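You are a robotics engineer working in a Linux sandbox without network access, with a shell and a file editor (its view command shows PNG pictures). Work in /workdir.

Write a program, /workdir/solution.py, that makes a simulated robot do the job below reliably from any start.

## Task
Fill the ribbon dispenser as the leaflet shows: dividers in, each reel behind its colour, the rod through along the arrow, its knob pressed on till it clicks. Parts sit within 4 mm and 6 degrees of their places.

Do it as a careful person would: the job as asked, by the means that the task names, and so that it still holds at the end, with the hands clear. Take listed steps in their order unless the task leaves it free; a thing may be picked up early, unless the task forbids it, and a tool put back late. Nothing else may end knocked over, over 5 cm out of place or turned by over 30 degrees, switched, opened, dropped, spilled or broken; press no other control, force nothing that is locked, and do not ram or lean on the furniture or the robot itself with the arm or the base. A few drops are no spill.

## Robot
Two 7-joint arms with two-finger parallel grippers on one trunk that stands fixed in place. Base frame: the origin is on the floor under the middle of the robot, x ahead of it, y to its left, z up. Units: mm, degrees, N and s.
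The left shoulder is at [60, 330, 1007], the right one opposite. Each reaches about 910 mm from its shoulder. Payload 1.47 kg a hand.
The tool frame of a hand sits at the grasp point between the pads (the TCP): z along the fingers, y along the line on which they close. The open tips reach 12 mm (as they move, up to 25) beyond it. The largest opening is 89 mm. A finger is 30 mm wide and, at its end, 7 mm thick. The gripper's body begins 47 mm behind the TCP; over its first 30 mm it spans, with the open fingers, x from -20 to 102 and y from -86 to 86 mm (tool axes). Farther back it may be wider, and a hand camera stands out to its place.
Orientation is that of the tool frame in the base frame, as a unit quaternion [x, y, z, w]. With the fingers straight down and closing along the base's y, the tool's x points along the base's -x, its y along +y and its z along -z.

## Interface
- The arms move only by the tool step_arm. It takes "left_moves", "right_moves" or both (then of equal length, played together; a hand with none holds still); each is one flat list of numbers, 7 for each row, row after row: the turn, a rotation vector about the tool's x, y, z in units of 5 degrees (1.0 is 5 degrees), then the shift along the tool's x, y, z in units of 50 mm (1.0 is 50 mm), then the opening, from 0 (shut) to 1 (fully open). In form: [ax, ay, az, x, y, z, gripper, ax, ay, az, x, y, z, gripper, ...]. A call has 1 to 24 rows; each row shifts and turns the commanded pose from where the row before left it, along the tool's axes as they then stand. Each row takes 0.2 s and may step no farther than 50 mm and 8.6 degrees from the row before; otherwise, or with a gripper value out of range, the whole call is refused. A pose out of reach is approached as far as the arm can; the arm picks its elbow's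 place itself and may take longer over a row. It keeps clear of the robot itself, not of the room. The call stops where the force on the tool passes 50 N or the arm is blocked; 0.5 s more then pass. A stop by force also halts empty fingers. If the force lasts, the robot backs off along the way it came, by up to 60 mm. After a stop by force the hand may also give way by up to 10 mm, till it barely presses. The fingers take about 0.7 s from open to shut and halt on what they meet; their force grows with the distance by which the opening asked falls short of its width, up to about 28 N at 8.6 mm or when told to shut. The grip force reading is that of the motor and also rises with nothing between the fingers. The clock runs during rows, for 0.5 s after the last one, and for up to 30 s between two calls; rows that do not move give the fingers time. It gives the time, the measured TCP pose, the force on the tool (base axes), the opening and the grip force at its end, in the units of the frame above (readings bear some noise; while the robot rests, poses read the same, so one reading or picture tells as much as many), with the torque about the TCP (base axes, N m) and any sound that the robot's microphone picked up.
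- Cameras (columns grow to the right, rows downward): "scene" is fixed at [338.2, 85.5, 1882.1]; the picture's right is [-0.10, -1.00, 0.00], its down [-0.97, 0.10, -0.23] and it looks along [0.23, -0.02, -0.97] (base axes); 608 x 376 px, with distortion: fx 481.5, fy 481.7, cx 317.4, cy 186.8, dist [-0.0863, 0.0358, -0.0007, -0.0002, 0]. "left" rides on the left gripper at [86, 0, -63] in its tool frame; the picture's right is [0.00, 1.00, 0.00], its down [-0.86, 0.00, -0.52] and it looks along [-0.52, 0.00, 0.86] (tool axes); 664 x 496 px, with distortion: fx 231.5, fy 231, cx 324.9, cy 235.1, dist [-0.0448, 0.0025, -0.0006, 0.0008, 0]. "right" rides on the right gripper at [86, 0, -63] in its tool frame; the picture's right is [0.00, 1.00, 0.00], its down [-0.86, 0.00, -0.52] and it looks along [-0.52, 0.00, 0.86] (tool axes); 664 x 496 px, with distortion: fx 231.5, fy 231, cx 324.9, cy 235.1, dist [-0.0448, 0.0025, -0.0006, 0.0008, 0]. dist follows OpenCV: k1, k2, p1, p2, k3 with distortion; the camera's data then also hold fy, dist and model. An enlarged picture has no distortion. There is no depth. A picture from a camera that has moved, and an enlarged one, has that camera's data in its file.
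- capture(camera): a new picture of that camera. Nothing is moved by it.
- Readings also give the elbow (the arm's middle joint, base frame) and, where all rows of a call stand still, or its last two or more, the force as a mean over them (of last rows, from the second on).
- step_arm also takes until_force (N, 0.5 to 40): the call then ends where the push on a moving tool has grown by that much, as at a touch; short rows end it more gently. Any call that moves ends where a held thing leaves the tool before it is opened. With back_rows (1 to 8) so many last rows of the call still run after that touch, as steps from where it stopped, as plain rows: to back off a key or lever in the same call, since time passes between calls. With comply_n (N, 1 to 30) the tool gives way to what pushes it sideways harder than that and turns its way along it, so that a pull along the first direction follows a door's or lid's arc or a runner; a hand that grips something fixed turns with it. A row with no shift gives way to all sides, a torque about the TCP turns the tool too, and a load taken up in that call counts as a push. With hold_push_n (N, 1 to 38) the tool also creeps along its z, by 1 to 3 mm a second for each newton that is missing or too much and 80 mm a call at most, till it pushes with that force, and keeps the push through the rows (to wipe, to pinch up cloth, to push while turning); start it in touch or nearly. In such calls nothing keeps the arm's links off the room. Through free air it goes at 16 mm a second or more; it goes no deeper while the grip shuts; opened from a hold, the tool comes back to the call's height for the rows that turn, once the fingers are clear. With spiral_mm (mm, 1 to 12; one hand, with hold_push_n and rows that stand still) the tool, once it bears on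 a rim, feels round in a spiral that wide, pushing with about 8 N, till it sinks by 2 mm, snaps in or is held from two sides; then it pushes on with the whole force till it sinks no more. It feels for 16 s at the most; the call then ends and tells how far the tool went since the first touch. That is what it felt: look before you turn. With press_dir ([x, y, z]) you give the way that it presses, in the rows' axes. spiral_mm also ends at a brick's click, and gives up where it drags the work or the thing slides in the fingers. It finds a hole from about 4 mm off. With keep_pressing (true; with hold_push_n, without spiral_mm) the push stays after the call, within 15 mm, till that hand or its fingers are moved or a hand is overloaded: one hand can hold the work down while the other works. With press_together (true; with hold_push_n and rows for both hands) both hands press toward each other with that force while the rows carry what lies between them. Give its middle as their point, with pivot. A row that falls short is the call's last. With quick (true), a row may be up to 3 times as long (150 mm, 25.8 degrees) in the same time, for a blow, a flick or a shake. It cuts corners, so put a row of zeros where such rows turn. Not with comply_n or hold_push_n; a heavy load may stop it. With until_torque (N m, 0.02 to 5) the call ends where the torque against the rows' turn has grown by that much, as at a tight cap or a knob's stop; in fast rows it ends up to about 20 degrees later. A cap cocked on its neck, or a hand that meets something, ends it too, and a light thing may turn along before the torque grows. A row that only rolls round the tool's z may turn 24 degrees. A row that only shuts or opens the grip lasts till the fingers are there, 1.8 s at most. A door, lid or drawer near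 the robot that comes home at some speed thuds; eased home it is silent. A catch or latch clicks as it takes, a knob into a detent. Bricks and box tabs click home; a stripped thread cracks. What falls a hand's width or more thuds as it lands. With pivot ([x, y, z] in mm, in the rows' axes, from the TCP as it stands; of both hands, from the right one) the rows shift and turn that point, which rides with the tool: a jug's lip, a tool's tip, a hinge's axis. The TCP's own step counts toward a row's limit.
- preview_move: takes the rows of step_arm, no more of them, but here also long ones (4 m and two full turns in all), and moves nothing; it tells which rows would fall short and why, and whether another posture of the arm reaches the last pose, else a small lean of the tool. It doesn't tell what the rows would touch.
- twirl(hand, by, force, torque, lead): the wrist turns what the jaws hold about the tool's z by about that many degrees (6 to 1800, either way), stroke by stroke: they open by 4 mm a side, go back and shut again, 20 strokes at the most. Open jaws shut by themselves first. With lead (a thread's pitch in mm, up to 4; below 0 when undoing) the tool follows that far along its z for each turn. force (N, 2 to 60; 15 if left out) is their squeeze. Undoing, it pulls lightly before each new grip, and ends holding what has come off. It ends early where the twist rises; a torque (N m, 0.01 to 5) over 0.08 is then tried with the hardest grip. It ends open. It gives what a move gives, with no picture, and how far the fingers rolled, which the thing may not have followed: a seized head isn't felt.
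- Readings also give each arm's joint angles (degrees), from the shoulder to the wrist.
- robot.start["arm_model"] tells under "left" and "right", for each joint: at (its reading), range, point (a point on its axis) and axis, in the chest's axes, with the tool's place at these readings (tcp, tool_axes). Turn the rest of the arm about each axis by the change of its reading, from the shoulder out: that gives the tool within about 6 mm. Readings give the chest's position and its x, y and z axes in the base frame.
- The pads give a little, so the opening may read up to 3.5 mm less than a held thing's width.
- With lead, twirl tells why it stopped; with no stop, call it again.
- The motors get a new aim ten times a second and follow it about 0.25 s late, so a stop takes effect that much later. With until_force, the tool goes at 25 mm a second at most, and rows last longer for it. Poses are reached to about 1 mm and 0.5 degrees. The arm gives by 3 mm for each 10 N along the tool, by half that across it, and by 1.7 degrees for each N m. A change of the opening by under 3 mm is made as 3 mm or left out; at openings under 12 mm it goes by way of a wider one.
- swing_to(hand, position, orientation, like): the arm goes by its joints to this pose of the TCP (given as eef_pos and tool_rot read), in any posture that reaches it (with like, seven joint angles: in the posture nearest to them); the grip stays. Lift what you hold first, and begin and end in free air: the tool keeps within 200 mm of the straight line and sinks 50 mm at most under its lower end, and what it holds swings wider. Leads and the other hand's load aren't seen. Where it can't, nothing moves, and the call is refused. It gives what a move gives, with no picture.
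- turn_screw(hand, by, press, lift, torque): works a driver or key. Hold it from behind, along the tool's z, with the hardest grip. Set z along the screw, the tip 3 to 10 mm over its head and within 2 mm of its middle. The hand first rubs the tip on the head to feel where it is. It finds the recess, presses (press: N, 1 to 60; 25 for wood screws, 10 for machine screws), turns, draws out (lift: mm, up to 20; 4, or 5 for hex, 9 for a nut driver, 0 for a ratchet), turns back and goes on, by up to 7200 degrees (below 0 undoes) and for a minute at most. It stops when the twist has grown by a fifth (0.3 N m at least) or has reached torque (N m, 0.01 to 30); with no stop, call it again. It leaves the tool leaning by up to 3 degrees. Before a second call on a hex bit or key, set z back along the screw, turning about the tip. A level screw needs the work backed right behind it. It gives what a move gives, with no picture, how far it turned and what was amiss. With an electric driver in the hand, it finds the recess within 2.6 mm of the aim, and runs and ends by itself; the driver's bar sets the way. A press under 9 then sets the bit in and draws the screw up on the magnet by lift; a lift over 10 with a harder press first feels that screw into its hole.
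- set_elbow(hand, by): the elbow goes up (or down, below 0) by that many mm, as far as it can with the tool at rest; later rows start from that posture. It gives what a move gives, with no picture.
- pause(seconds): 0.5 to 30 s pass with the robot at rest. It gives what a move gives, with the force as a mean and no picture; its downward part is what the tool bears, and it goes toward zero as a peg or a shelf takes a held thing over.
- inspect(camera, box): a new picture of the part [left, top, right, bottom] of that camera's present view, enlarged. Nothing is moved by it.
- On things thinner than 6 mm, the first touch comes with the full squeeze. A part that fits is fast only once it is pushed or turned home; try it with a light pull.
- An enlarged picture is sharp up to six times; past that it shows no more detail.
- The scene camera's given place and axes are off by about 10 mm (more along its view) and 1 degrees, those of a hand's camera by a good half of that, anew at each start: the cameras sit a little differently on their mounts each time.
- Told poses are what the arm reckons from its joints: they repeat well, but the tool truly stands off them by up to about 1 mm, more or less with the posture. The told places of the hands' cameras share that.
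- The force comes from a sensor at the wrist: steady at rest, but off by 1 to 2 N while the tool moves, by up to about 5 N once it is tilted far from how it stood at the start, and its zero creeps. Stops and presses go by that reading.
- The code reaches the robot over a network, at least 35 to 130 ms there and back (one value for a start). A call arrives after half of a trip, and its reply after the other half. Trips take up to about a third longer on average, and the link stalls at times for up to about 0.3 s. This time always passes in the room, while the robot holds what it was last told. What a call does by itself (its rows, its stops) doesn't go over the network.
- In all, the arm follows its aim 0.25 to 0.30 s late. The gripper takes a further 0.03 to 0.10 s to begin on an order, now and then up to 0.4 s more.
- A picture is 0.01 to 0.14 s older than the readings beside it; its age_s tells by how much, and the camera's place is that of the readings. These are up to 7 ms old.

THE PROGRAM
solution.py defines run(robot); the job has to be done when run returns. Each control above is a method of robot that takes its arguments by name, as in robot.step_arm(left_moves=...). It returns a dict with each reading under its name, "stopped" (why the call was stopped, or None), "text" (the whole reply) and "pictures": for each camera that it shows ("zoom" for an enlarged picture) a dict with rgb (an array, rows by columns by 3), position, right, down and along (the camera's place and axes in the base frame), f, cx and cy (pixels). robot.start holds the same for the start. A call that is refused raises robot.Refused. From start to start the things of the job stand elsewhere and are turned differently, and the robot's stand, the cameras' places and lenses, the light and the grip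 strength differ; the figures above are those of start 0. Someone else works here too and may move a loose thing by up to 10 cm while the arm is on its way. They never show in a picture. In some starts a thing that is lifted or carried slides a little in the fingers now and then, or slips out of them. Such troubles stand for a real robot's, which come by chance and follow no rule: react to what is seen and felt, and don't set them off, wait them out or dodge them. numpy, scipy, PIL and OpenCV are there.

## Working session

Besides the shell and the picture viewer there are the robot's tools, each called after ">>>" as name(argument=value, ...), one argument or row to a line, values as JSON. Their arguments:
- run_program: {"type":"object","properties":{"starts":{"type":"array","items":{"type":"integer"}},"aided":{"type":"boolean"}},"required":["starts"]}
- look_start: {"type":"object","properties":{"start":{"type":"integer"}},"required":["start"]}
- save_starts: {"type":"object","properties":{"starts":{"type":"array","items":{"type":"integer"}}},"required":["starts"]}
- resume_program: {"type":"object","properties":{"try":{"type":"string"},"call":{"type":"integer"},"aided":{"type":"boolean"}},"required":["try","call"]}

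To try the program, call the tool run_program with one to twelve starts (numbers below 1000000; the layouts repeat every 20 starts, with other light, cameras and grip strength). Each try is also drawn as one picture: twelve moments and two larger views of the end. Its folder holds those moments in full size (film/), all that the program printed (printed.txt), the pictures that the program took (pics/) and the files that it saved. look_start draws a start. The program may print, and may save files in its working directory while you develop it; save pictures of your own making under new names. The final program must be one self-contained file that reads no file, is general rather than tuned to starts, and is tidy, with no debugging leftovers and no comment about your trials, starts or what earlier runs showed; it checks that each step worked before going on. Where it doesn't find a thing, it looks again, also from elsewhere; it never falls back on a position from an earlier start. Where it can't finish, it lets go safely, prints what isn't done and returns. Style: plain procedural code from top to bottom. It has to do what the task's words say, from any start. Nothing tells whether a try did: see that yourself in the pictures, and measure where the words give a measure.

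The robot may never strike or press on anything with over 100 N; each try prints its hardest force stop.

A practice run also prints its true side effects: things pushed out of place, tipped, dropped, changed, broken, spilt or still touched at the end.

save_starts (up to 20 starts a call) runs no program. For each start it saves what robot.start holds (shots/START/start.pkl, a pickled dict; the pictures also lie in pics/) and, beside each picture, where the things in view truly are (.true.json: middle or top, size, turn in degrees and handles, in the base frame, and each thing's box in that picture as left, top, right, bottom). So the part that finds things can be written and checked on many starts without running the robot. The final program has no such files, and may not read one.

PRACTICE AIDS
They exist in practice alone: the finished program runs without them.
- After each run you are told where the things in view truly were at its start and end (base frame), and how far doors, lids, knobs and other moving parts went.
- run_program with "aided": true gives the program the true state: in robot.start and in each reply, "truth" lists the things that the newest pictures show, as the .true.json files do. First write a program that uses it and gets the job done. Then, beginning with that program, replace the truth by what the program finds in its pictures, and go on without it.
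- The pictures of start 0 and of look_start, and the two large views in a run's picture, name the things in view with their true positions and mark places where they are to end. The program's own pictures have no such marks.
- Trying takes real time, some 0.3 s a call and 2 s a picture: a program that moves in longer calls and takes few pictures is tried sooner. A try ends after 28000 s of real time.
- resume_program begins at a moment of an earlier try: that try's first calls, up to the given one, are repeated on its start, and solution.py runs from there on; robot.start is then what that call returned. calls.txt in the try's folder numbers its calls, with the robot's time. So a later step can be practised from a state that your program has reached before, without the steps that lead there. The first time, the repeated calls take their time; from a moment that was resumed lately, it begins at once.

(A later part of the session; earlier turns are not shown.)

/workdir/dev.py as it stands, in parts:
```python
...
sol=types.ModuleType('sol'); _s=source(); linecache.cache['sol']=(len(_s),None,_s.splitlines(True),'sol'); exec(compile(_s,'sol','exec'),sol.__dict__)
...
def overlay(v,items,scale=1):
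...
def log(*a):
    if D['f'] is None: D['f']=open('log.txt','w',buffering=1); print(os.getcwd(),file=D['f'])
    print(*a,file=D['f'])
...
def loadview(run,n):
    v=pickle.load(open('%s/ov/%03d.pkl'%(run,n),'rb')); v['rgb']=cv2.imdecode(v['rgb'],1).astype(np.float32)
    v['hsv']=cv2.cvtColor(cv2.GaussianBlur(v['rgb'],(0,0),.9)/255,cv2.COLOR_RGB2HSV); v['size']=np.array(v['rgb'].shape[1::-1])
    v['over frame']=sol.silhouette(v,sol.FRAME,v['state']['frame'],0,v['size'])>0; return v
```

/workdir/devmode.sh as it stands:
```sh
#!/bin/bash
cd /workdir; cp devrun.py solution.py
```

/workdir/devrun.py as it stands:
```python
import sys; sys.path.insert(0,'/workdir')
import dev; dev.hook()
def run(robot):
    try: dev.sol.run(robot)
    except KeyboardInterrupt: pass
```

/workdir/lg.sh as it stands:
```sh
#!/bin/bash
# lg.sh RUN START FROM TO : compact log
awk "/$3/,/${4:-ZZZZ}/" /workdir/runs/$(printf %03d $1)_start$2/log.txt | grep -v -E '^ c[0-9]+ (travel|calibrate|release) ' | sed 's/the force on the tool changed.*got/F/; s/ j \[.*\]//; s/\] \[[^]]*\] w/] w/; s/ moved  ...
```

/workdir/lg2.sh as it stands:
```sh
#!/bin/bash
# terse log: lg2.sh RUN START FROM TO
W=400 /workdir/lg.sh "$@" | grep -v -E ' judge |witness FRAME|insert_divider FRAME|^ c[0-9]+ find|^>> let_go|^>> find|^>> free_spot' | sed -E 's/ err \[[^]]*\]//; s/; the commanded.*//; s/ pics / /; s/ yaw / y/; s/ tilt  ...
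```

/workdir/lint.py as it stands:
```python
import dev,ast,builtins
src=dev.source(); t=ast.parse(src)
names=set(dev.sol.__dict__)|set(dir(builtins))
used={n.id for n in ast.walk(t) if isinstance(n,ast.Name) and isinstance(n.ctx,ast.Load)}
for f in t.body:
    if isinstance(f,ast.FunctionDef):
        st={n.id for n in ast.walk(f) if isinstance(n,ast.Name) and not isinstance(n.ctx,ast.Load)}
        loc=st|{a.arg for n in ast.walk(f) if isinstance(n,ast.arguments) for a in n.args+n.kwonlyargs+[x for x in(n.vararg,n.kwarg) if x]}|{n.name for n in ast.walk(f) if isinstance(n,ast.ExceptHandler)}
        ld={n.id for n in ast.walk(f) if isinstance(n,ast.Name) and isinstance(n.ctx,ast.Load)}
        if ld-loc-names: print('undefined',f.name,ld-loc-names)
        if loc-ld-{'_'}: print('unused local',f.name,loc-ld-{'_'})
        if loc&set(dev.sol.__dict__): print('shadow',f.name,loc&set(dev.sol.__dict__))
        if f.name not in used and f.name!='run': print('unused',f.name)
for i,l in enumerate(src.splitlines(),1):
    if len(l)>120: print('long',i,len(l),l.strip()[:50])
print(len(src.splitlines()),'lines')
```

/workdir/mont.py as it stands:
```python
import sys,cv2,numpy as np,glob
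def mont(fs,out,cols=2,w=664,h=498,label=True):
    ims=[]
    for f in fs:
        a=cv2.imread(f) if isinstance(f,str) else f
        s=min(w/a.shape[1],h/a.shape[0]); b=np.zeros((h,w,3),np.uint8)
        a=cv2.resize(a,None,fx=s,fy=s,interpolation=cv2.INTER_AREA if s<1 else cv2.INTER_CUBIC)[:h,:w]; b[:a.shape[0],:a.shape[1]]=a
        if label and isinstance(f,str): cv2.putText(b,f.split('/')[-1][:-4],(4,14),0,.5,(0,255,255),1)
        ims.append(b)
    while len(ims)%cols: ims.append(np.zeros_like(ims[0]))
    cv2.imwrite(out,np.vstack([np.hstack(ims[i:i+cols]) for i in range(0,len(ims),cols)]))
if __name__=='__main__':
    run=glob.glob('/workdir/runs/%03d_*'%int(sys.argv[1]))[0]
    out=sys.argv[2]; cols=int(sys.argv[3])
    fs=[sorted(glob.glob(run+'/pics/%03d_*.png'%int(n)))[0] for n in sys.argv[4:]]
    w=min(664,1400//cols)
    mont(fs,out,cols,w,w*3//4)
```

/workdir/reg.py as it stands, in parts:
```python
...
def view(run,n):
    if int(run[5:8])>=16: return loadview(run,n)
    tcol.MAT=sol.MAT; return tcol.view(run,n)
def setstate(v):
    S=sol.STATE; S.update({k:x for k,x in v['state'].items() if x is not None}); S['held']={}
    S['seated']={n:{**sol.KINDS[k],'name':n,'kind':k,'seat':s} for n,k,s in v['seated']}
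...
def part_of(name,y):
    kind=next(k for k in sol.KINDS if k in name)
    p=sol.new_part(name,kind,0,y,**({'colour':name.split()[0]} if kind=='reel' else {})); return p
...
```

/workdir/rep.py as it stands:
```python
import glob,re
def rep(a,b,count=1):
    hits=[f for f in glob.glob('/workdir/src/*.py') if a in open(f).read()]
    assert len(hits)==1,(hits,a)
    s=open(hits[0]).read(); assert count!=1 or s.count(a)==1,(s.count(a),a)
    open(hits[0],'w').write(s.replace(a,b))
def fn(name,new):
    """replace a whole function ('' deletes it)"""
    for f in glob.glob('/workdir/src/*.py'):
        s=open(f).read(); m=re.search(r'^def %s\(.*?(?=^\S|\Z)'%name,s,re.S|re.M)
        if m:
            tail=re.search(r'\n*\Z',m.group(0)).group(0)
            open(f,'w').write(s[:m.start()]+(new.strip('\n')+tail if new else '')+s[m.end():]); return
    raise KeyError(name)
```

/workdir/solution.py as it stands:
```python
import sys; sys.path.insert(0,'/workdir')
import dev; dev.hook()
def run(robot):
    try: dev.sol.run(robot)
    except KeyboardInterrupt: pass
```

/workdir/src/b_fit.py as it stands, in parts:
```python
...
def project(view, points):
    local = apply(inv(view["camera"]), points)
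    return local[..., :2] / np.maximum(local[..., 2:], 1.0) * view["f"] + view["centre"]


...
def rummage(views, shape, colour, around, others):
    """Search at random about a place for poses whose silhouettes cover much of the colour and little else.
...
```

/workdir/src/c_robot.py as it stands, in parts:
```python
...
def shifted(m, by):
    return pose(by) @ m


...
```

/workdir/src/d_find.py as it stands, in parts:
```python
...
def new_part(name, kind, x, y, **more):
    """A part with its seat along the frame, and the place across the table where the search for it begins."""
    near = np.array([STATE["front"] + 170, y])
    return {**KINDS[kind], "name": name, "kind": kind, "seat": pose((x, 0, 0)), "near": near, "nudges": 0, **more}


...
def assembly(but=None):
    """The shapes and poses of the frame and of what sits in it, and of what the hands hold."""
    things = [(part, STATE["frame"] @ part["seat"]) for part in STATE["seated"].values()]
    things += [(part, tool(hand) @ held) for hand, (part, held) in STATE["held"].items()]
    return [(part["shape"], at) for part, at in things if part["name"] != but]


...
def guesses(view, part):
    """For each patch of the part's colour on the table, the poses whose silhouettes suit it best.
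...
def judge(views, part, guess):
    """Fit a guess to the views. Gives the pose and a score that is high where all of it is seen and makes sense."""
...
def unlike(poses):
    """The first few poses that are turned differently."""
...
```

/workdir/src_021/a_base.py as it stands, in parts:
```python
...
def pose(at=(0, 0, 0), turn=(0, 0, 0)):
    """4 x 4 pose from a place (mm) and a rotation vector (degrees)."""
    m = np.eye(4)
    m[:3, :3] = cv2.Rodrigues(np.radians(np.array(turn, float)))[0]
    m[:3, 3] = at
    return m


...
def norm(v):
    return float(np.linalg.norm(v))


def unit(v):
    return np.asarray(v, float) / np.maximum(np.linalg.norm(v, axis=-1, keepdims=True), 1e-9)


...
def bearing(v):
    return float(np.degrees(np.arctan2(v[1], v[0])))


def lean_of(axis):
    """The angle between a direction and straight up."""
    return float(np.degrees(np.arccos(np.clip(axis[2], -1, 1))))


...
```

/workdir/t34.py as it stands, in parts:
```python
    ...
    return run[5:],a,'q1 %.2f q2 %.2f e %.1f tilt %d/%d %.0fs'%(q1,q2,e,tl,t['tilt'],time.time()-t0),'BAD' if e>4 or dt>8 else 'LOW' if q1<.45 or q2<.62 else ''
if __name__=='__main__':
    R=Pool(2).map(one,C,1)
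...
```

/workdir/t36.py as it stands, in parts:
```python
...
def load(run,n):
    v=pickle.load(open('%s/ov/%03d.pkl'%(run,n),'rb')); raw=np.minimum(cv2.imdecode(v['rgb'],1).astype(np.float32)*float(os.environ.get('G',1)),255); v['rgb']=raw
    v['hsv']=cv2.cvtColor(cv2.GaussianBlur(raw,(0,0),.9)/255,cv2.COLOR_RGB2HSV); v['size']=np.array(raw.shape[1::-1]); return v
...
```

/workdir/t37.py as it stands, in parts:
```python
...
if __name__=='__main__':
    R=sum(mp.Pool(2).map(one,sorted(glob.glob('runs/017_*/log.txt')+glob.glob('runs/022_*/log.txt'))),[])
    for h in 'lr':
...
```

View /workdir/my/a.jpg

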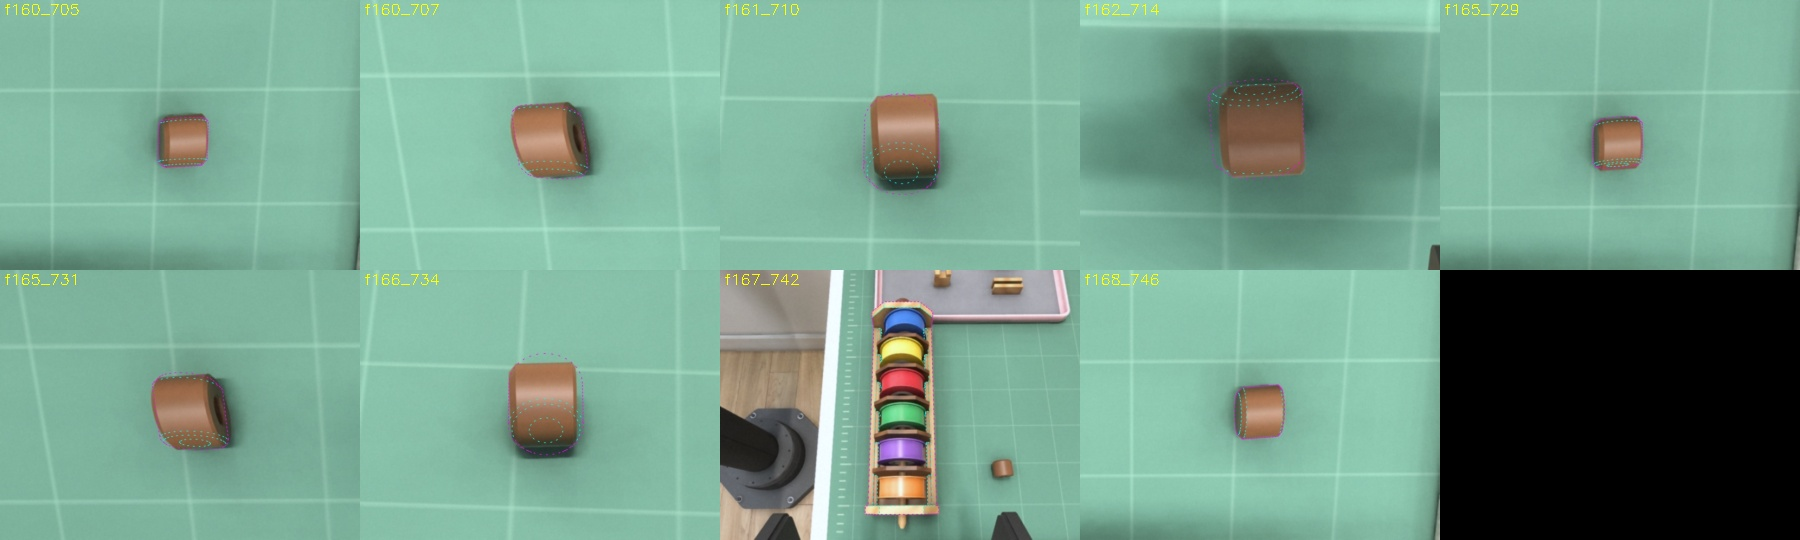

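```bash
cd /workdir; python - <<'E'
from rep import *
fn('recognise','''
def recognise(views, part, poses):
    """Judge the best few unlike poses. While none is plainly right, try more: slid along, nearer, in any attitude.
    The knob looks much the same from all sides, so it is always tried turned too."""
    found = [judge(views, part, guess) for guess in unlike(poses)]
    if part["kind"] == "knob":
        at = max(found, key=lambda f: f[1])[0]
        found += [judge(views, part, pose(at[:3, 3], (0, 0, yaw)) @ shifted(at, -at[:3, 3])) for yaw in (45, 90, 135)]
    for last in (False, True):
        at, score = max(found, key=lambda f: f[1])
        if score > 0.97:
            break
        if part["kind"] == "frame":
            tries = [at @ pose((x, 0, 0)) for x in (-13, 13, -26, 26, -39, 39)]
        elif last and part["rests"]:
            tries = unlike(rummage(views, part["shape"], part["colour"], at[:3, 3], assembly(part["name"])))
        else:
            tries = [shifted(at, d * unit((views[0]["camera"] - at)[:3, 3])) for d in (-7, 7, 14)]
        found += [judge(views, part, guess) for guess in tries]
    return max(found, key=lambda f: f[1])
''')
E
cat t34.py; cat > t38.py <<'E'
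from dev import *
import re,multiprocessing as mp
cv2.setNumThreads(1)
def one(c):
    run,a,b,p=c; V=[loadview(run,n) for n in(a,b)]; st=V[0]['state']; STATE.update(st); STATE['held']={}
    STATE['seated']={n:{'name':n,'kind':k,'seat':s,'shape':KINDS[k]['shape']} for n,k,s in V[0]['seated']}
    part=new_part('knob','knob',0,0); t=[t for t in V[1]['truth'] if 'knob' in t['name']]
    if not t: return None
    t=t[0]; F=pose(p[:3]); F[:3,:3]=Rotation.from_euler('xyz',p[3:],degrees=True).as_matrix()
    out=[]
    for yaw in(0,90):
        g=pose(F[:3,3],(0,0,yaw))@shifted(F,-F[:3,3]); g=g if abs(g[2,0])>.5 else pose(g[:3,3],(0,0,bearing(g[:3,0])))
        at,q=recognise(V,part,[g]); e=(bearing(at[:3,0])+90-t['yaw']+90)%180-90
        out.append('q%.2f d%.1f e%.0f l%.0f'%(q,norm(at[:3,3]-t['centre']),e if abs(t['tilt']-90)<20 else 0,lean_of(at[:3,0])))
    return run[5:],a,t['tilt'],out
if __name__=='__main__':
    C=[]
    for f in sorted(glob.glob('runs/01[57]_*/log.txt')+glob.glob('runs/022_*/log.txt')):
        for m in re.finditer(r'recognise KNOB pics \[(\d+), (\d+)\] q\S+ \[(.*?)\]',open(f).read()): C.append((f[:-8],int(m.group(1)),int(m.group(2)),np.array(m.group(3).replace('|',' ').split(),float)))
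    R=[r for r in mp.Pool(2).map(one,C) if r]; print(len(R))
    for r in R:
        if any(abs(float(o.split()[2][1:]))>4 or float(o.split()[1][1:])>3 or float(o.split()[0][1:])<.85 for o in r[3]) or r[0]=='022_start7': print(*r)
E
time python t38.py
```

```text
"""recognise on the stray cases"""
from reg import *
C=[c for c in pickle.load(open('my/strays.pkl','rb')) if '016_start6' not in c[0] and (len(sys.argv)<2 or re.search(sys.argv[1],c[0][5:]+':%d'%c[1]))]
def one(c):
    run,a,b,t=c; v1,v2=view(run,a),view(run,b); setstate(v1); ctr=np.array(t['centre']); t0=time.time()
    n=max(int(f[-7:-4]) for f in glob.glob(run+'/ov/*.pkl') if int(f[-7:-4])<a and pickle.load(open(f,'rb'))['f']<500); v0=view(run,n)
    name='divider x' if 'divider' in t['name'] else 'knob' if 'knob' in t['name'] else t['name'].split()[0]+' reel'
    part=part_of(name,0); part['near']=ctr[:2]; G=sol.guesses(v0,part); off=(0,0,-3) if 'divider' in name else (0,0,0)
    G=[g for g in G if norm(g[0][:2,3]-ctr[:2])<50]
    if not G: G=[[pose((*ctr[:2]+4,765),(0,0,k*30)) for k in range(6)]]; print('no guess',run,a)
    A,q1=sol.recognise([v1],part,G[0]); B,q2=sol.recognise([v1,v2],part,[A]+G[0])
    e=norm(apply(B,off)-ctr); tl=lean_of(B[:3,2] if 'divider' in name else B[:3,0]); dt=abs(tl-t['tilt']) if 'divider' in name else min(abs(tl-t['tilt']),abs(180-tl-t['tilt']))
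    cv2.imwrite('my/s_%s_%d.jpg'%(run[5:],a),np.hstack([overlay(v,[(part['shape'],B,sol.assembly())]) for v in (v1,v2)]))
    return run[5:],a,'q1 %.2f q2 %.2f e %.1f tilt %d/%d %.0fs'%(q1,q2,e,tl,t['tilt'],time.time()-t0),'BAD' if e>4 or dt>8 else 'LOW' if q1<.45 or q2<.62 else ''
if __name__=='__main__':
    R=Pool(2).map(one,C,1)
    for r in R:
        if r[-1] or len(sys.argv)>1: print(*r)
    print(len(R),'cases',sum(bool(r[-1]) for r in R),'bad')
57
017_start11 499 89 ['q0.87 d1.1 e85 l90', 'q0.90 d1.8 e85 l90']
017_start11 574 89 ['q0.92 d2.4 e85 l90', 'q0.88 d0.9 e85 l90']
017_start13 433 89 ['q0.87 d1.2 e85 l90', 'q0.84 d1.1 e85 l90']
017_start13 508 89 ['q0.97 d2.1 e85 l90', 'q0.99 d0.8 e85 l90']
017_start17 472 89 ['q0.92 d2.9 e85 l90', 'q0.97 d1.0 e85 l90']
017_start17 506 90 ['q0.95 d1.1 e21 l90', 'q0.88 d1.8 e21 l90']
017_start17 585 90 ['q1.04 d0.8 e21 l90', 'q1.03 d0.7 e21 l90']
017_start18 403 89 ['q0.95 d0.3 e86 l90', 'q0.96 d1.8 e85 l90']
017_start18 478 89 ['q0.99 d0.7 e85 l90', 'q0.98 d1.0 e84 l90']
017_start19 404 89 ['q0.90 d3.0 e85 l90', 'q0.97 d1.5 e86 l90']
017_start19 479 89 ['q0.94 d1.5 e86 l90', 'q0.93 d1.6 e85 l90']
017_start6 408 90 ['q0.97 d1.2 e82 l90', 'q1.00 d1.2 e82 l90']
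017_start6 483 89 ['q1.03 d2.1 e85 l90', 'q1.06 d0.7 e85 l90']
017_start9 485 89 ['q0.86 d2.6 e85 l90', 'q0.82 d1.3 e86 l90']
017_start9 560 89 ['q0.91 d2.9 e84 l90', 'q0.88 d1.6 e84 l90']
022_start11 422 89 ['q0.66 d2.2 e14 l48', 'q0.62 d2.1 e13 l46']
022_start11 497 89 ['q0.89 d1.1 e85 l90', 'q0.76 d1.1 e85 l90']
022_start13 585 89 ['q0.95 d1.3 e85 l90', 'q0.95 d1.3 e85 l90']
022_start13 613 89 ['q0.79 d1.0 e86 l90', 'q0.80 d1.1 e89 l90']
022_start13 619 89 ['q0.79 d183.5 e82 l90', 'q0.73 d183.1 e82 l90']
022_start13 694 89 ['q1.04 d1.2 e84 l90', 'q1.05 d0.9 e85 l90']
022_start15 458 89 ['q1.04 d0.9 e84 l90', 'q1.06 d0.5 e85 l90']
022_start2 415 89 ['q0.81 d1.3 e85 l90', 'q0.81 d1.3 e85 l90']
022_start2 490 89 ['q0.86 d0.7 e85 l90', 'q0.84 d0.8 e85 l89']
022_start5 498 89 ['q0.96 d0.5 e85 l90', 'q0.97 d0.8 e85 l89']
022_start5 573 89 ['q0.74 d3.2 e-88 l120', 'q0.75 d1.4 e90 l108']
022_start6 422 89 ['q1.03 d0.8 e85 l90', 'q0.97 d1.1 e85 l90']
022_start6 451 89 ['q0.97 d0.4 e85 l90', 'q0.96 d0.8 e85 l90']
022_start6 527 89 ['q1.01 d1.8 e85 l90', 'q0.99 d1.4 e86 l90']
022_start7 514 89 ['q0.99 d0.7 e86 l90', 'q1.06 d0.7 e85 l90']
022_start7 551 180 ['q1.07 d2.1 e0 l180', 'q1.08 d2.1 e0 l180']
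022_start7 581 180 ['q0.90 d1.5 e0 l180', 'q0.89 d1.6 e0 l180']
022_start7 660 180 ['q1.04 d1.6 e0 l180', 'q1.03 d1.6 e0 l180']
022_start7 681 90 ['q1.08 d1.1 e-0 l90', 'q0.99 d1.1 e-0 l90']
022_start7 705 90 ['q1.00 d0.7 e-0 l90', 'q1.01 d0.7 e-0 l90']
022_start7 729 90 ['q0.92 d0.6 e-0 l90', 'q0.91 d0.7 e-0 l90']
022_start7 746 90 ['q1.10 d0.1 e-0 l90', 'q1.06 d0.4 e-0 l90']
022_start9 458 89 ['q0.93 d1.0 e85 l90', 'q0.90 d1.6 e85 l90']
022_start9 533 89 ['q0.86 d0.6 e85 l89', 'q0.80 d0.6 e87 l90']
real	1m15.584s
user	2m27.171s
sys	0m1.627s
```

```bash
cd /workdir; W=170 ./lg2.sh 22 13 'INJECT rod' '>> start_rod' | grep -v "^ c" | head -24; grep -h "recognise KNOB" runs/022_start11/log.txt runs/022_start5/log.txt | cut -c1-110; python - <<'E'
from mont import mont
import glob,re
f=[]
for r,a in(('022_start13',619),('022_start13',613),('022_start11',422),('022_start5',573)):
    f+=[sorted(glob.glob('/workdir/runs/%s/ov/f*_%03d.jpg'%(r,k)))[-1] for k in(a,a+2)]
mont(f,'/workdir/my/a.jpg',4,400,300)
E
```

```text
INJECT rod lift 601
 ! call 601 injected []
PRINT Trouble: the rod slipped out.
>> check left
 TRUE 609 rod [540, 236, 765] -9 88 was [544. 230. 763.]
<< check 11 0.97/0.3 0.91/0.6 0.95/0.7 0.81/0.4 0.91/0.5 0.97/1.5 0.77/0.9 0.81/0.9 0.78/1.2 0.76/1.6 0.68/0.3 0.00/0.4
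>> insert_rod rod
>> clear_line knob
 fit138 recognise KNOB [613] q0.86 [482.8 186 746.7|-0 0 4.4] vs [ -2.2 -4. -15.3] y-85 t89
 fit139 recognise KNOB [613, 615] q0.57 [487.9 189.3 760.1|-19.4 -20.7 8.6] vs [ 2.9 -0.7 -1.9] y-85 t89
 fit140 recognise KNOB [619] q1.02 [546.3 365.4 753|-0 0 86.6] vs [ 61.3 175.4 -9. ] y-85 t89
 fit141 recognise KNOB [619, 621] q0.79 [546.4 362.9 760.8|0 -0.4 87] vs [ 61.4 172.9 -1.2] y-85 t89
<< find [546.4 362.9 760.8|0 -0.4 87]
>> start_rod rod
 fit98 recognise KNOB pics [422] q0.73 [484.9 187.7 757.4|25.5 -44.4 18.1] moved [-4.33 -1.30 0.98|10.98 -130.
 fit99 recognise KNOB pics [422, 424] q0.67 [486.1 188.6 760.7|7.2 -41.6 18.7] moved [3.28 1.02 0.98|-17.88 2.
 fit122 recognise KNOB pics [497] q0.73 [482.4 188.3 758.3|67.4 -2.7 -89.5] moved [-5.16 0.54 -1.63|-120.86 11
 fit123 recognise KNOB pics [497, 499] q0.79 [483.9 189.4 762.0|67.4 -0.2 -89.2] moved [-0.90 4.06 0.10|0.05 1
 fit113 recognise KNOB pics [498] q0.78 [381.1 137.5 746.0|-0.0 0.0 5.4] moved [-3.23 -3.00 -7.38|-0.01 0.04 5
 fit114 recognise KNOB pics [498, 500] q0.95 [384.8 141.7 762.3|-0.1 0.2 90.0] moved [4.03 3.81 16.25|-0.26 0.
 fit137 recognise KNOB pics [573] q0.81 [381.0 138.1 745.9|-0.0 0.0 6.1] moved [5.97 -0.18 -4.79|18.73 -88.54 
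 fit138 recognise KNOB pics [573, 575] q0.64 [384.6 141.7 760.7|-15.8 30.5 -0.6] moved [3.95 3.20 14.77|-13.61
 fit144 recognise KNOB pics [608] q1.10 [370.6 -48.8 752.1|-0.0 -0.0 -92.2] moved [-0.50 -1.82 -1.27|-0.03 -0.
 fit145 recognise KNOB pics [608, 610] q1.10 [370.3 -48.8 752.0|-0.0 -0.1 -92.5] moved [0.04 -0.30 -0.16|-0.02
```

View /workdir/my/a.jpg

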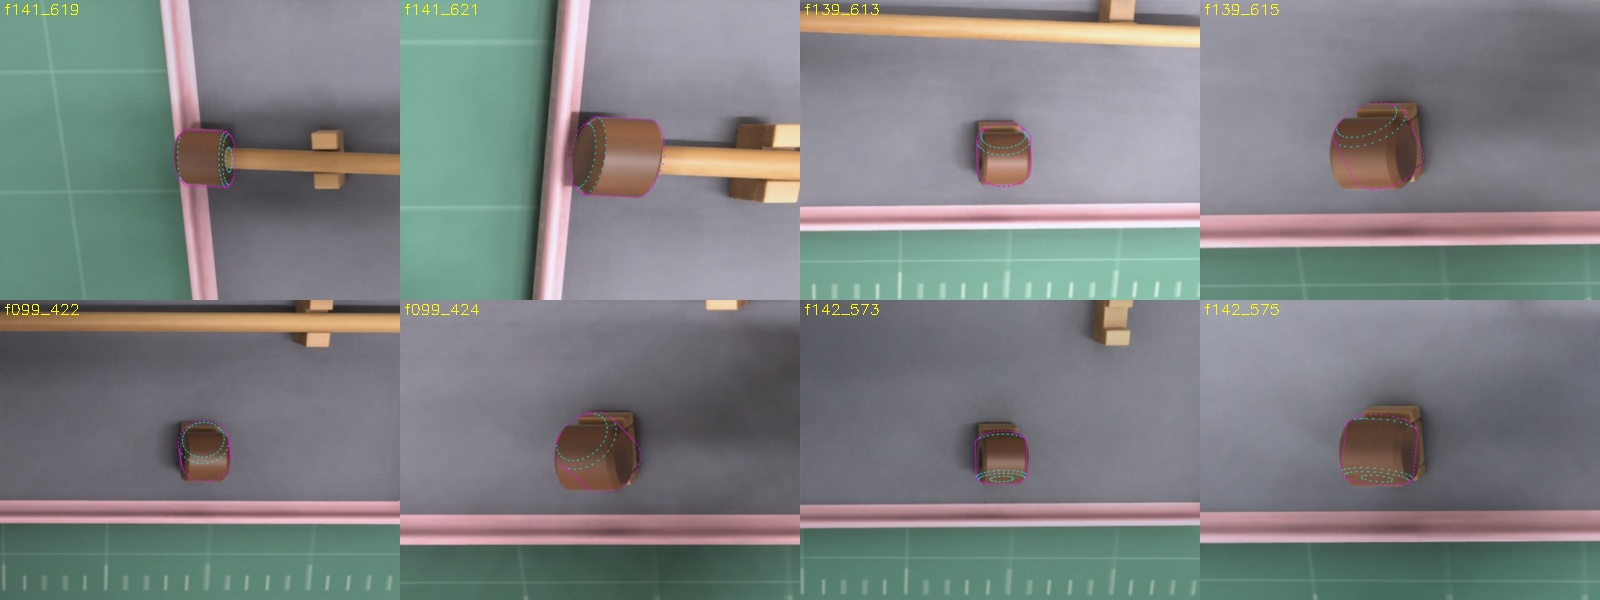

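```bash
cd /workdir; cat reg.py | head -30; cat > t39.py <<'E'
"""whole knob search offline"""
from reg import *
def one(c):
    run,a,b=c; v1,v2=view(run,a),view(run,b); setstate(v1)
    t=[t for t in v2['truth'] if 'knob' in t['name']]
    if not t: return
    t=t[0]; ctr=np.array(t['centre']); p=project(v1,ctr)
    if not((p>40)&(p<v1['size']-40)).all(): return
    n=max(int(f[-7:-4]) for f in glob.glob(run+'/ov/*.pkl') if int(f[-7:-4])<a and pickle.load(open(f,'rb'))['f']<500); v0=view(run,n)
    part=part_of('knob',0); part['near']=ctr[:2]; G=[g for g in sol.guesses(v0,part) if norm(g[0][:2,3]-ctr[:2])<25]
    if not G: return run[5:],a,'no guess','BAD'
    A,q1=sol.recognise([v1],part,G[0]); B,q2=sol.recognise([v1,v2],part,[A]+G[0]); e=norm(B[:3,3]-ctr)
    cr=abs(ctr[2]-762)<1.5 and abs(t['tilt']-90)<4; ang=np.degrees(np.arccos(abs(B[1,0]))) if cr else abs(abs(90-lean_of(B[:3,0]))-abs(90-t['tilt']))
    cv2.imwrite('my/k_%s_%d.jpg'%(run[5:],a),np.hstack([overlay(v,[(part['shape'],B,sol.assembly())]) for v in (v1,v2)]))
    return run[5:],a,'q1 %.2f q2 %.2f e %.1f ang %.0f'%(q1,q2,e,ang),'BAD' if e>3.5 or ang>6 else 'LOW' if q1<.5 or q2<.75 else ''
if __name__=='__main__':
    C=[]
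    for f in sorted(glob.glob('runs/01[567]_*/log.txt')+glob.glob('runs/02[2-9]_*/log.txt')):
        for m in re.finditer(r'KNOB pics \[(\d+), (\d+)\] q',open(f).read()):
            if int(m.group(2))-int(m.group(1))==2: C.append((f[:-8],int(m.group(1)),int(m.group(2))))
    R=[r for r in Pool(2).map(one,list(dict.fromkeys(C)),1) if r]
    for r in R:
        if r[-1]: print(*r)
    print(len(R),'cases',sum(r[-1]=='BAD' for r in R),'bad')
E
time python t39.py; python - <<'E'
from rep import *
rep('''judge(views, part, pose(at[:3, 3], (0, 0, yaw)) @ shifted(at, -at[:3, 3])) for yaw in (45, 90, 135)]''','''judge(views, part, pose(at[:3, 3], (0, 0, yaw))) for yaw in range(0, 180, 30)]''')
E
python t39.py
```

```text
"""regression helpers on saved views"""
import dev,glob,re,sys,tcol
from dev import *
from multiprocessing import Pool
from tcol import tpose
cv2.setNumThreads(1)
def view(run,n):
    if int(run[5:8])>=16: return loadview(run,n)
    tcol.MAT=sol.MAT; return tcol.view(run,n)
def setstate(v):
    S=sol.STATE; S.update({k:x for k,x in v['state'].items() if x is not None}); S['held']={}
    S['seated']={n:{**sol.KINDS[k],'name':n,'kind':k,'seat':s} for n,k,s in v['seated']}
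def finds(run):
    L=open(run+'/log.txt').read()
    for name,body in re.findall(r'>> find ([a-z 0-9]+)\n(.*?)(?=\n>>|\n<< find)',L,re.S):
        m=re.search(r'recognise \w+ pics \[(\d+)\]',body)
        if m: yield name,int(m.group(1))
def part_of(name,y):
    kind=next(k for k in sol.KINDS if k in name)
    p=sol.new_part(name,kind,0,y,**({'colour':name.split()[0]} if kind=='reel' else {})); return p
def error(v,part,at):
    key=part.get('colour') if part['kind']=='reel' else part['kind']
    T=[M for s,M,k in filter(None,map(tpose,v['truth'])) if k==key]
    if not T: return None
    M=min(T,key=lambda M:norm((M-at)[:3,3])); d=M[:3,0]@at[:3,0]
    return norm((M-at)[:3,3]),np.degrees(np.arccos(np.clip(d if key=='rod' else abs(d),-1,1)))
022_start13 585 q1 0.84 q2 0.62 e 1.5 ang 87 BAD
022_start13 613 q1 0.86 q2 0.70 e 0.8 ang 1 LOW
022_start2 415 q1 0.81 q2 0.64 e 1.9 ang 87 BAD
68 cases 2 bad
68 cases 0 bad
real	1m24.338s
user	2m42.476s
sys	0m2.229s
```

```bash
cd /workdir; rm -f inject.json; python lint.py; ./devmode.sh; rm -rf src_021; cp -r src src_023; cat res.py; df -h . | tail -1
```

```text
1549 lines
"""summary of a run from the logs"""
import sys,glob,re
for d in sorted(glob.glob('/workdir/runs/%03d_*'%int(sys.argv[1])),key=lambda d:int(d.split('start')[1])):
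    L=open(d+'/log.txt').read()
    print(d.split('_')[1],open(d+'/calls.txt').read().splitlines()[-1].split()[:2],re.findall(r'PRINT (.*)',L))
/dev/vda        252G   13G   69G  16% /
```

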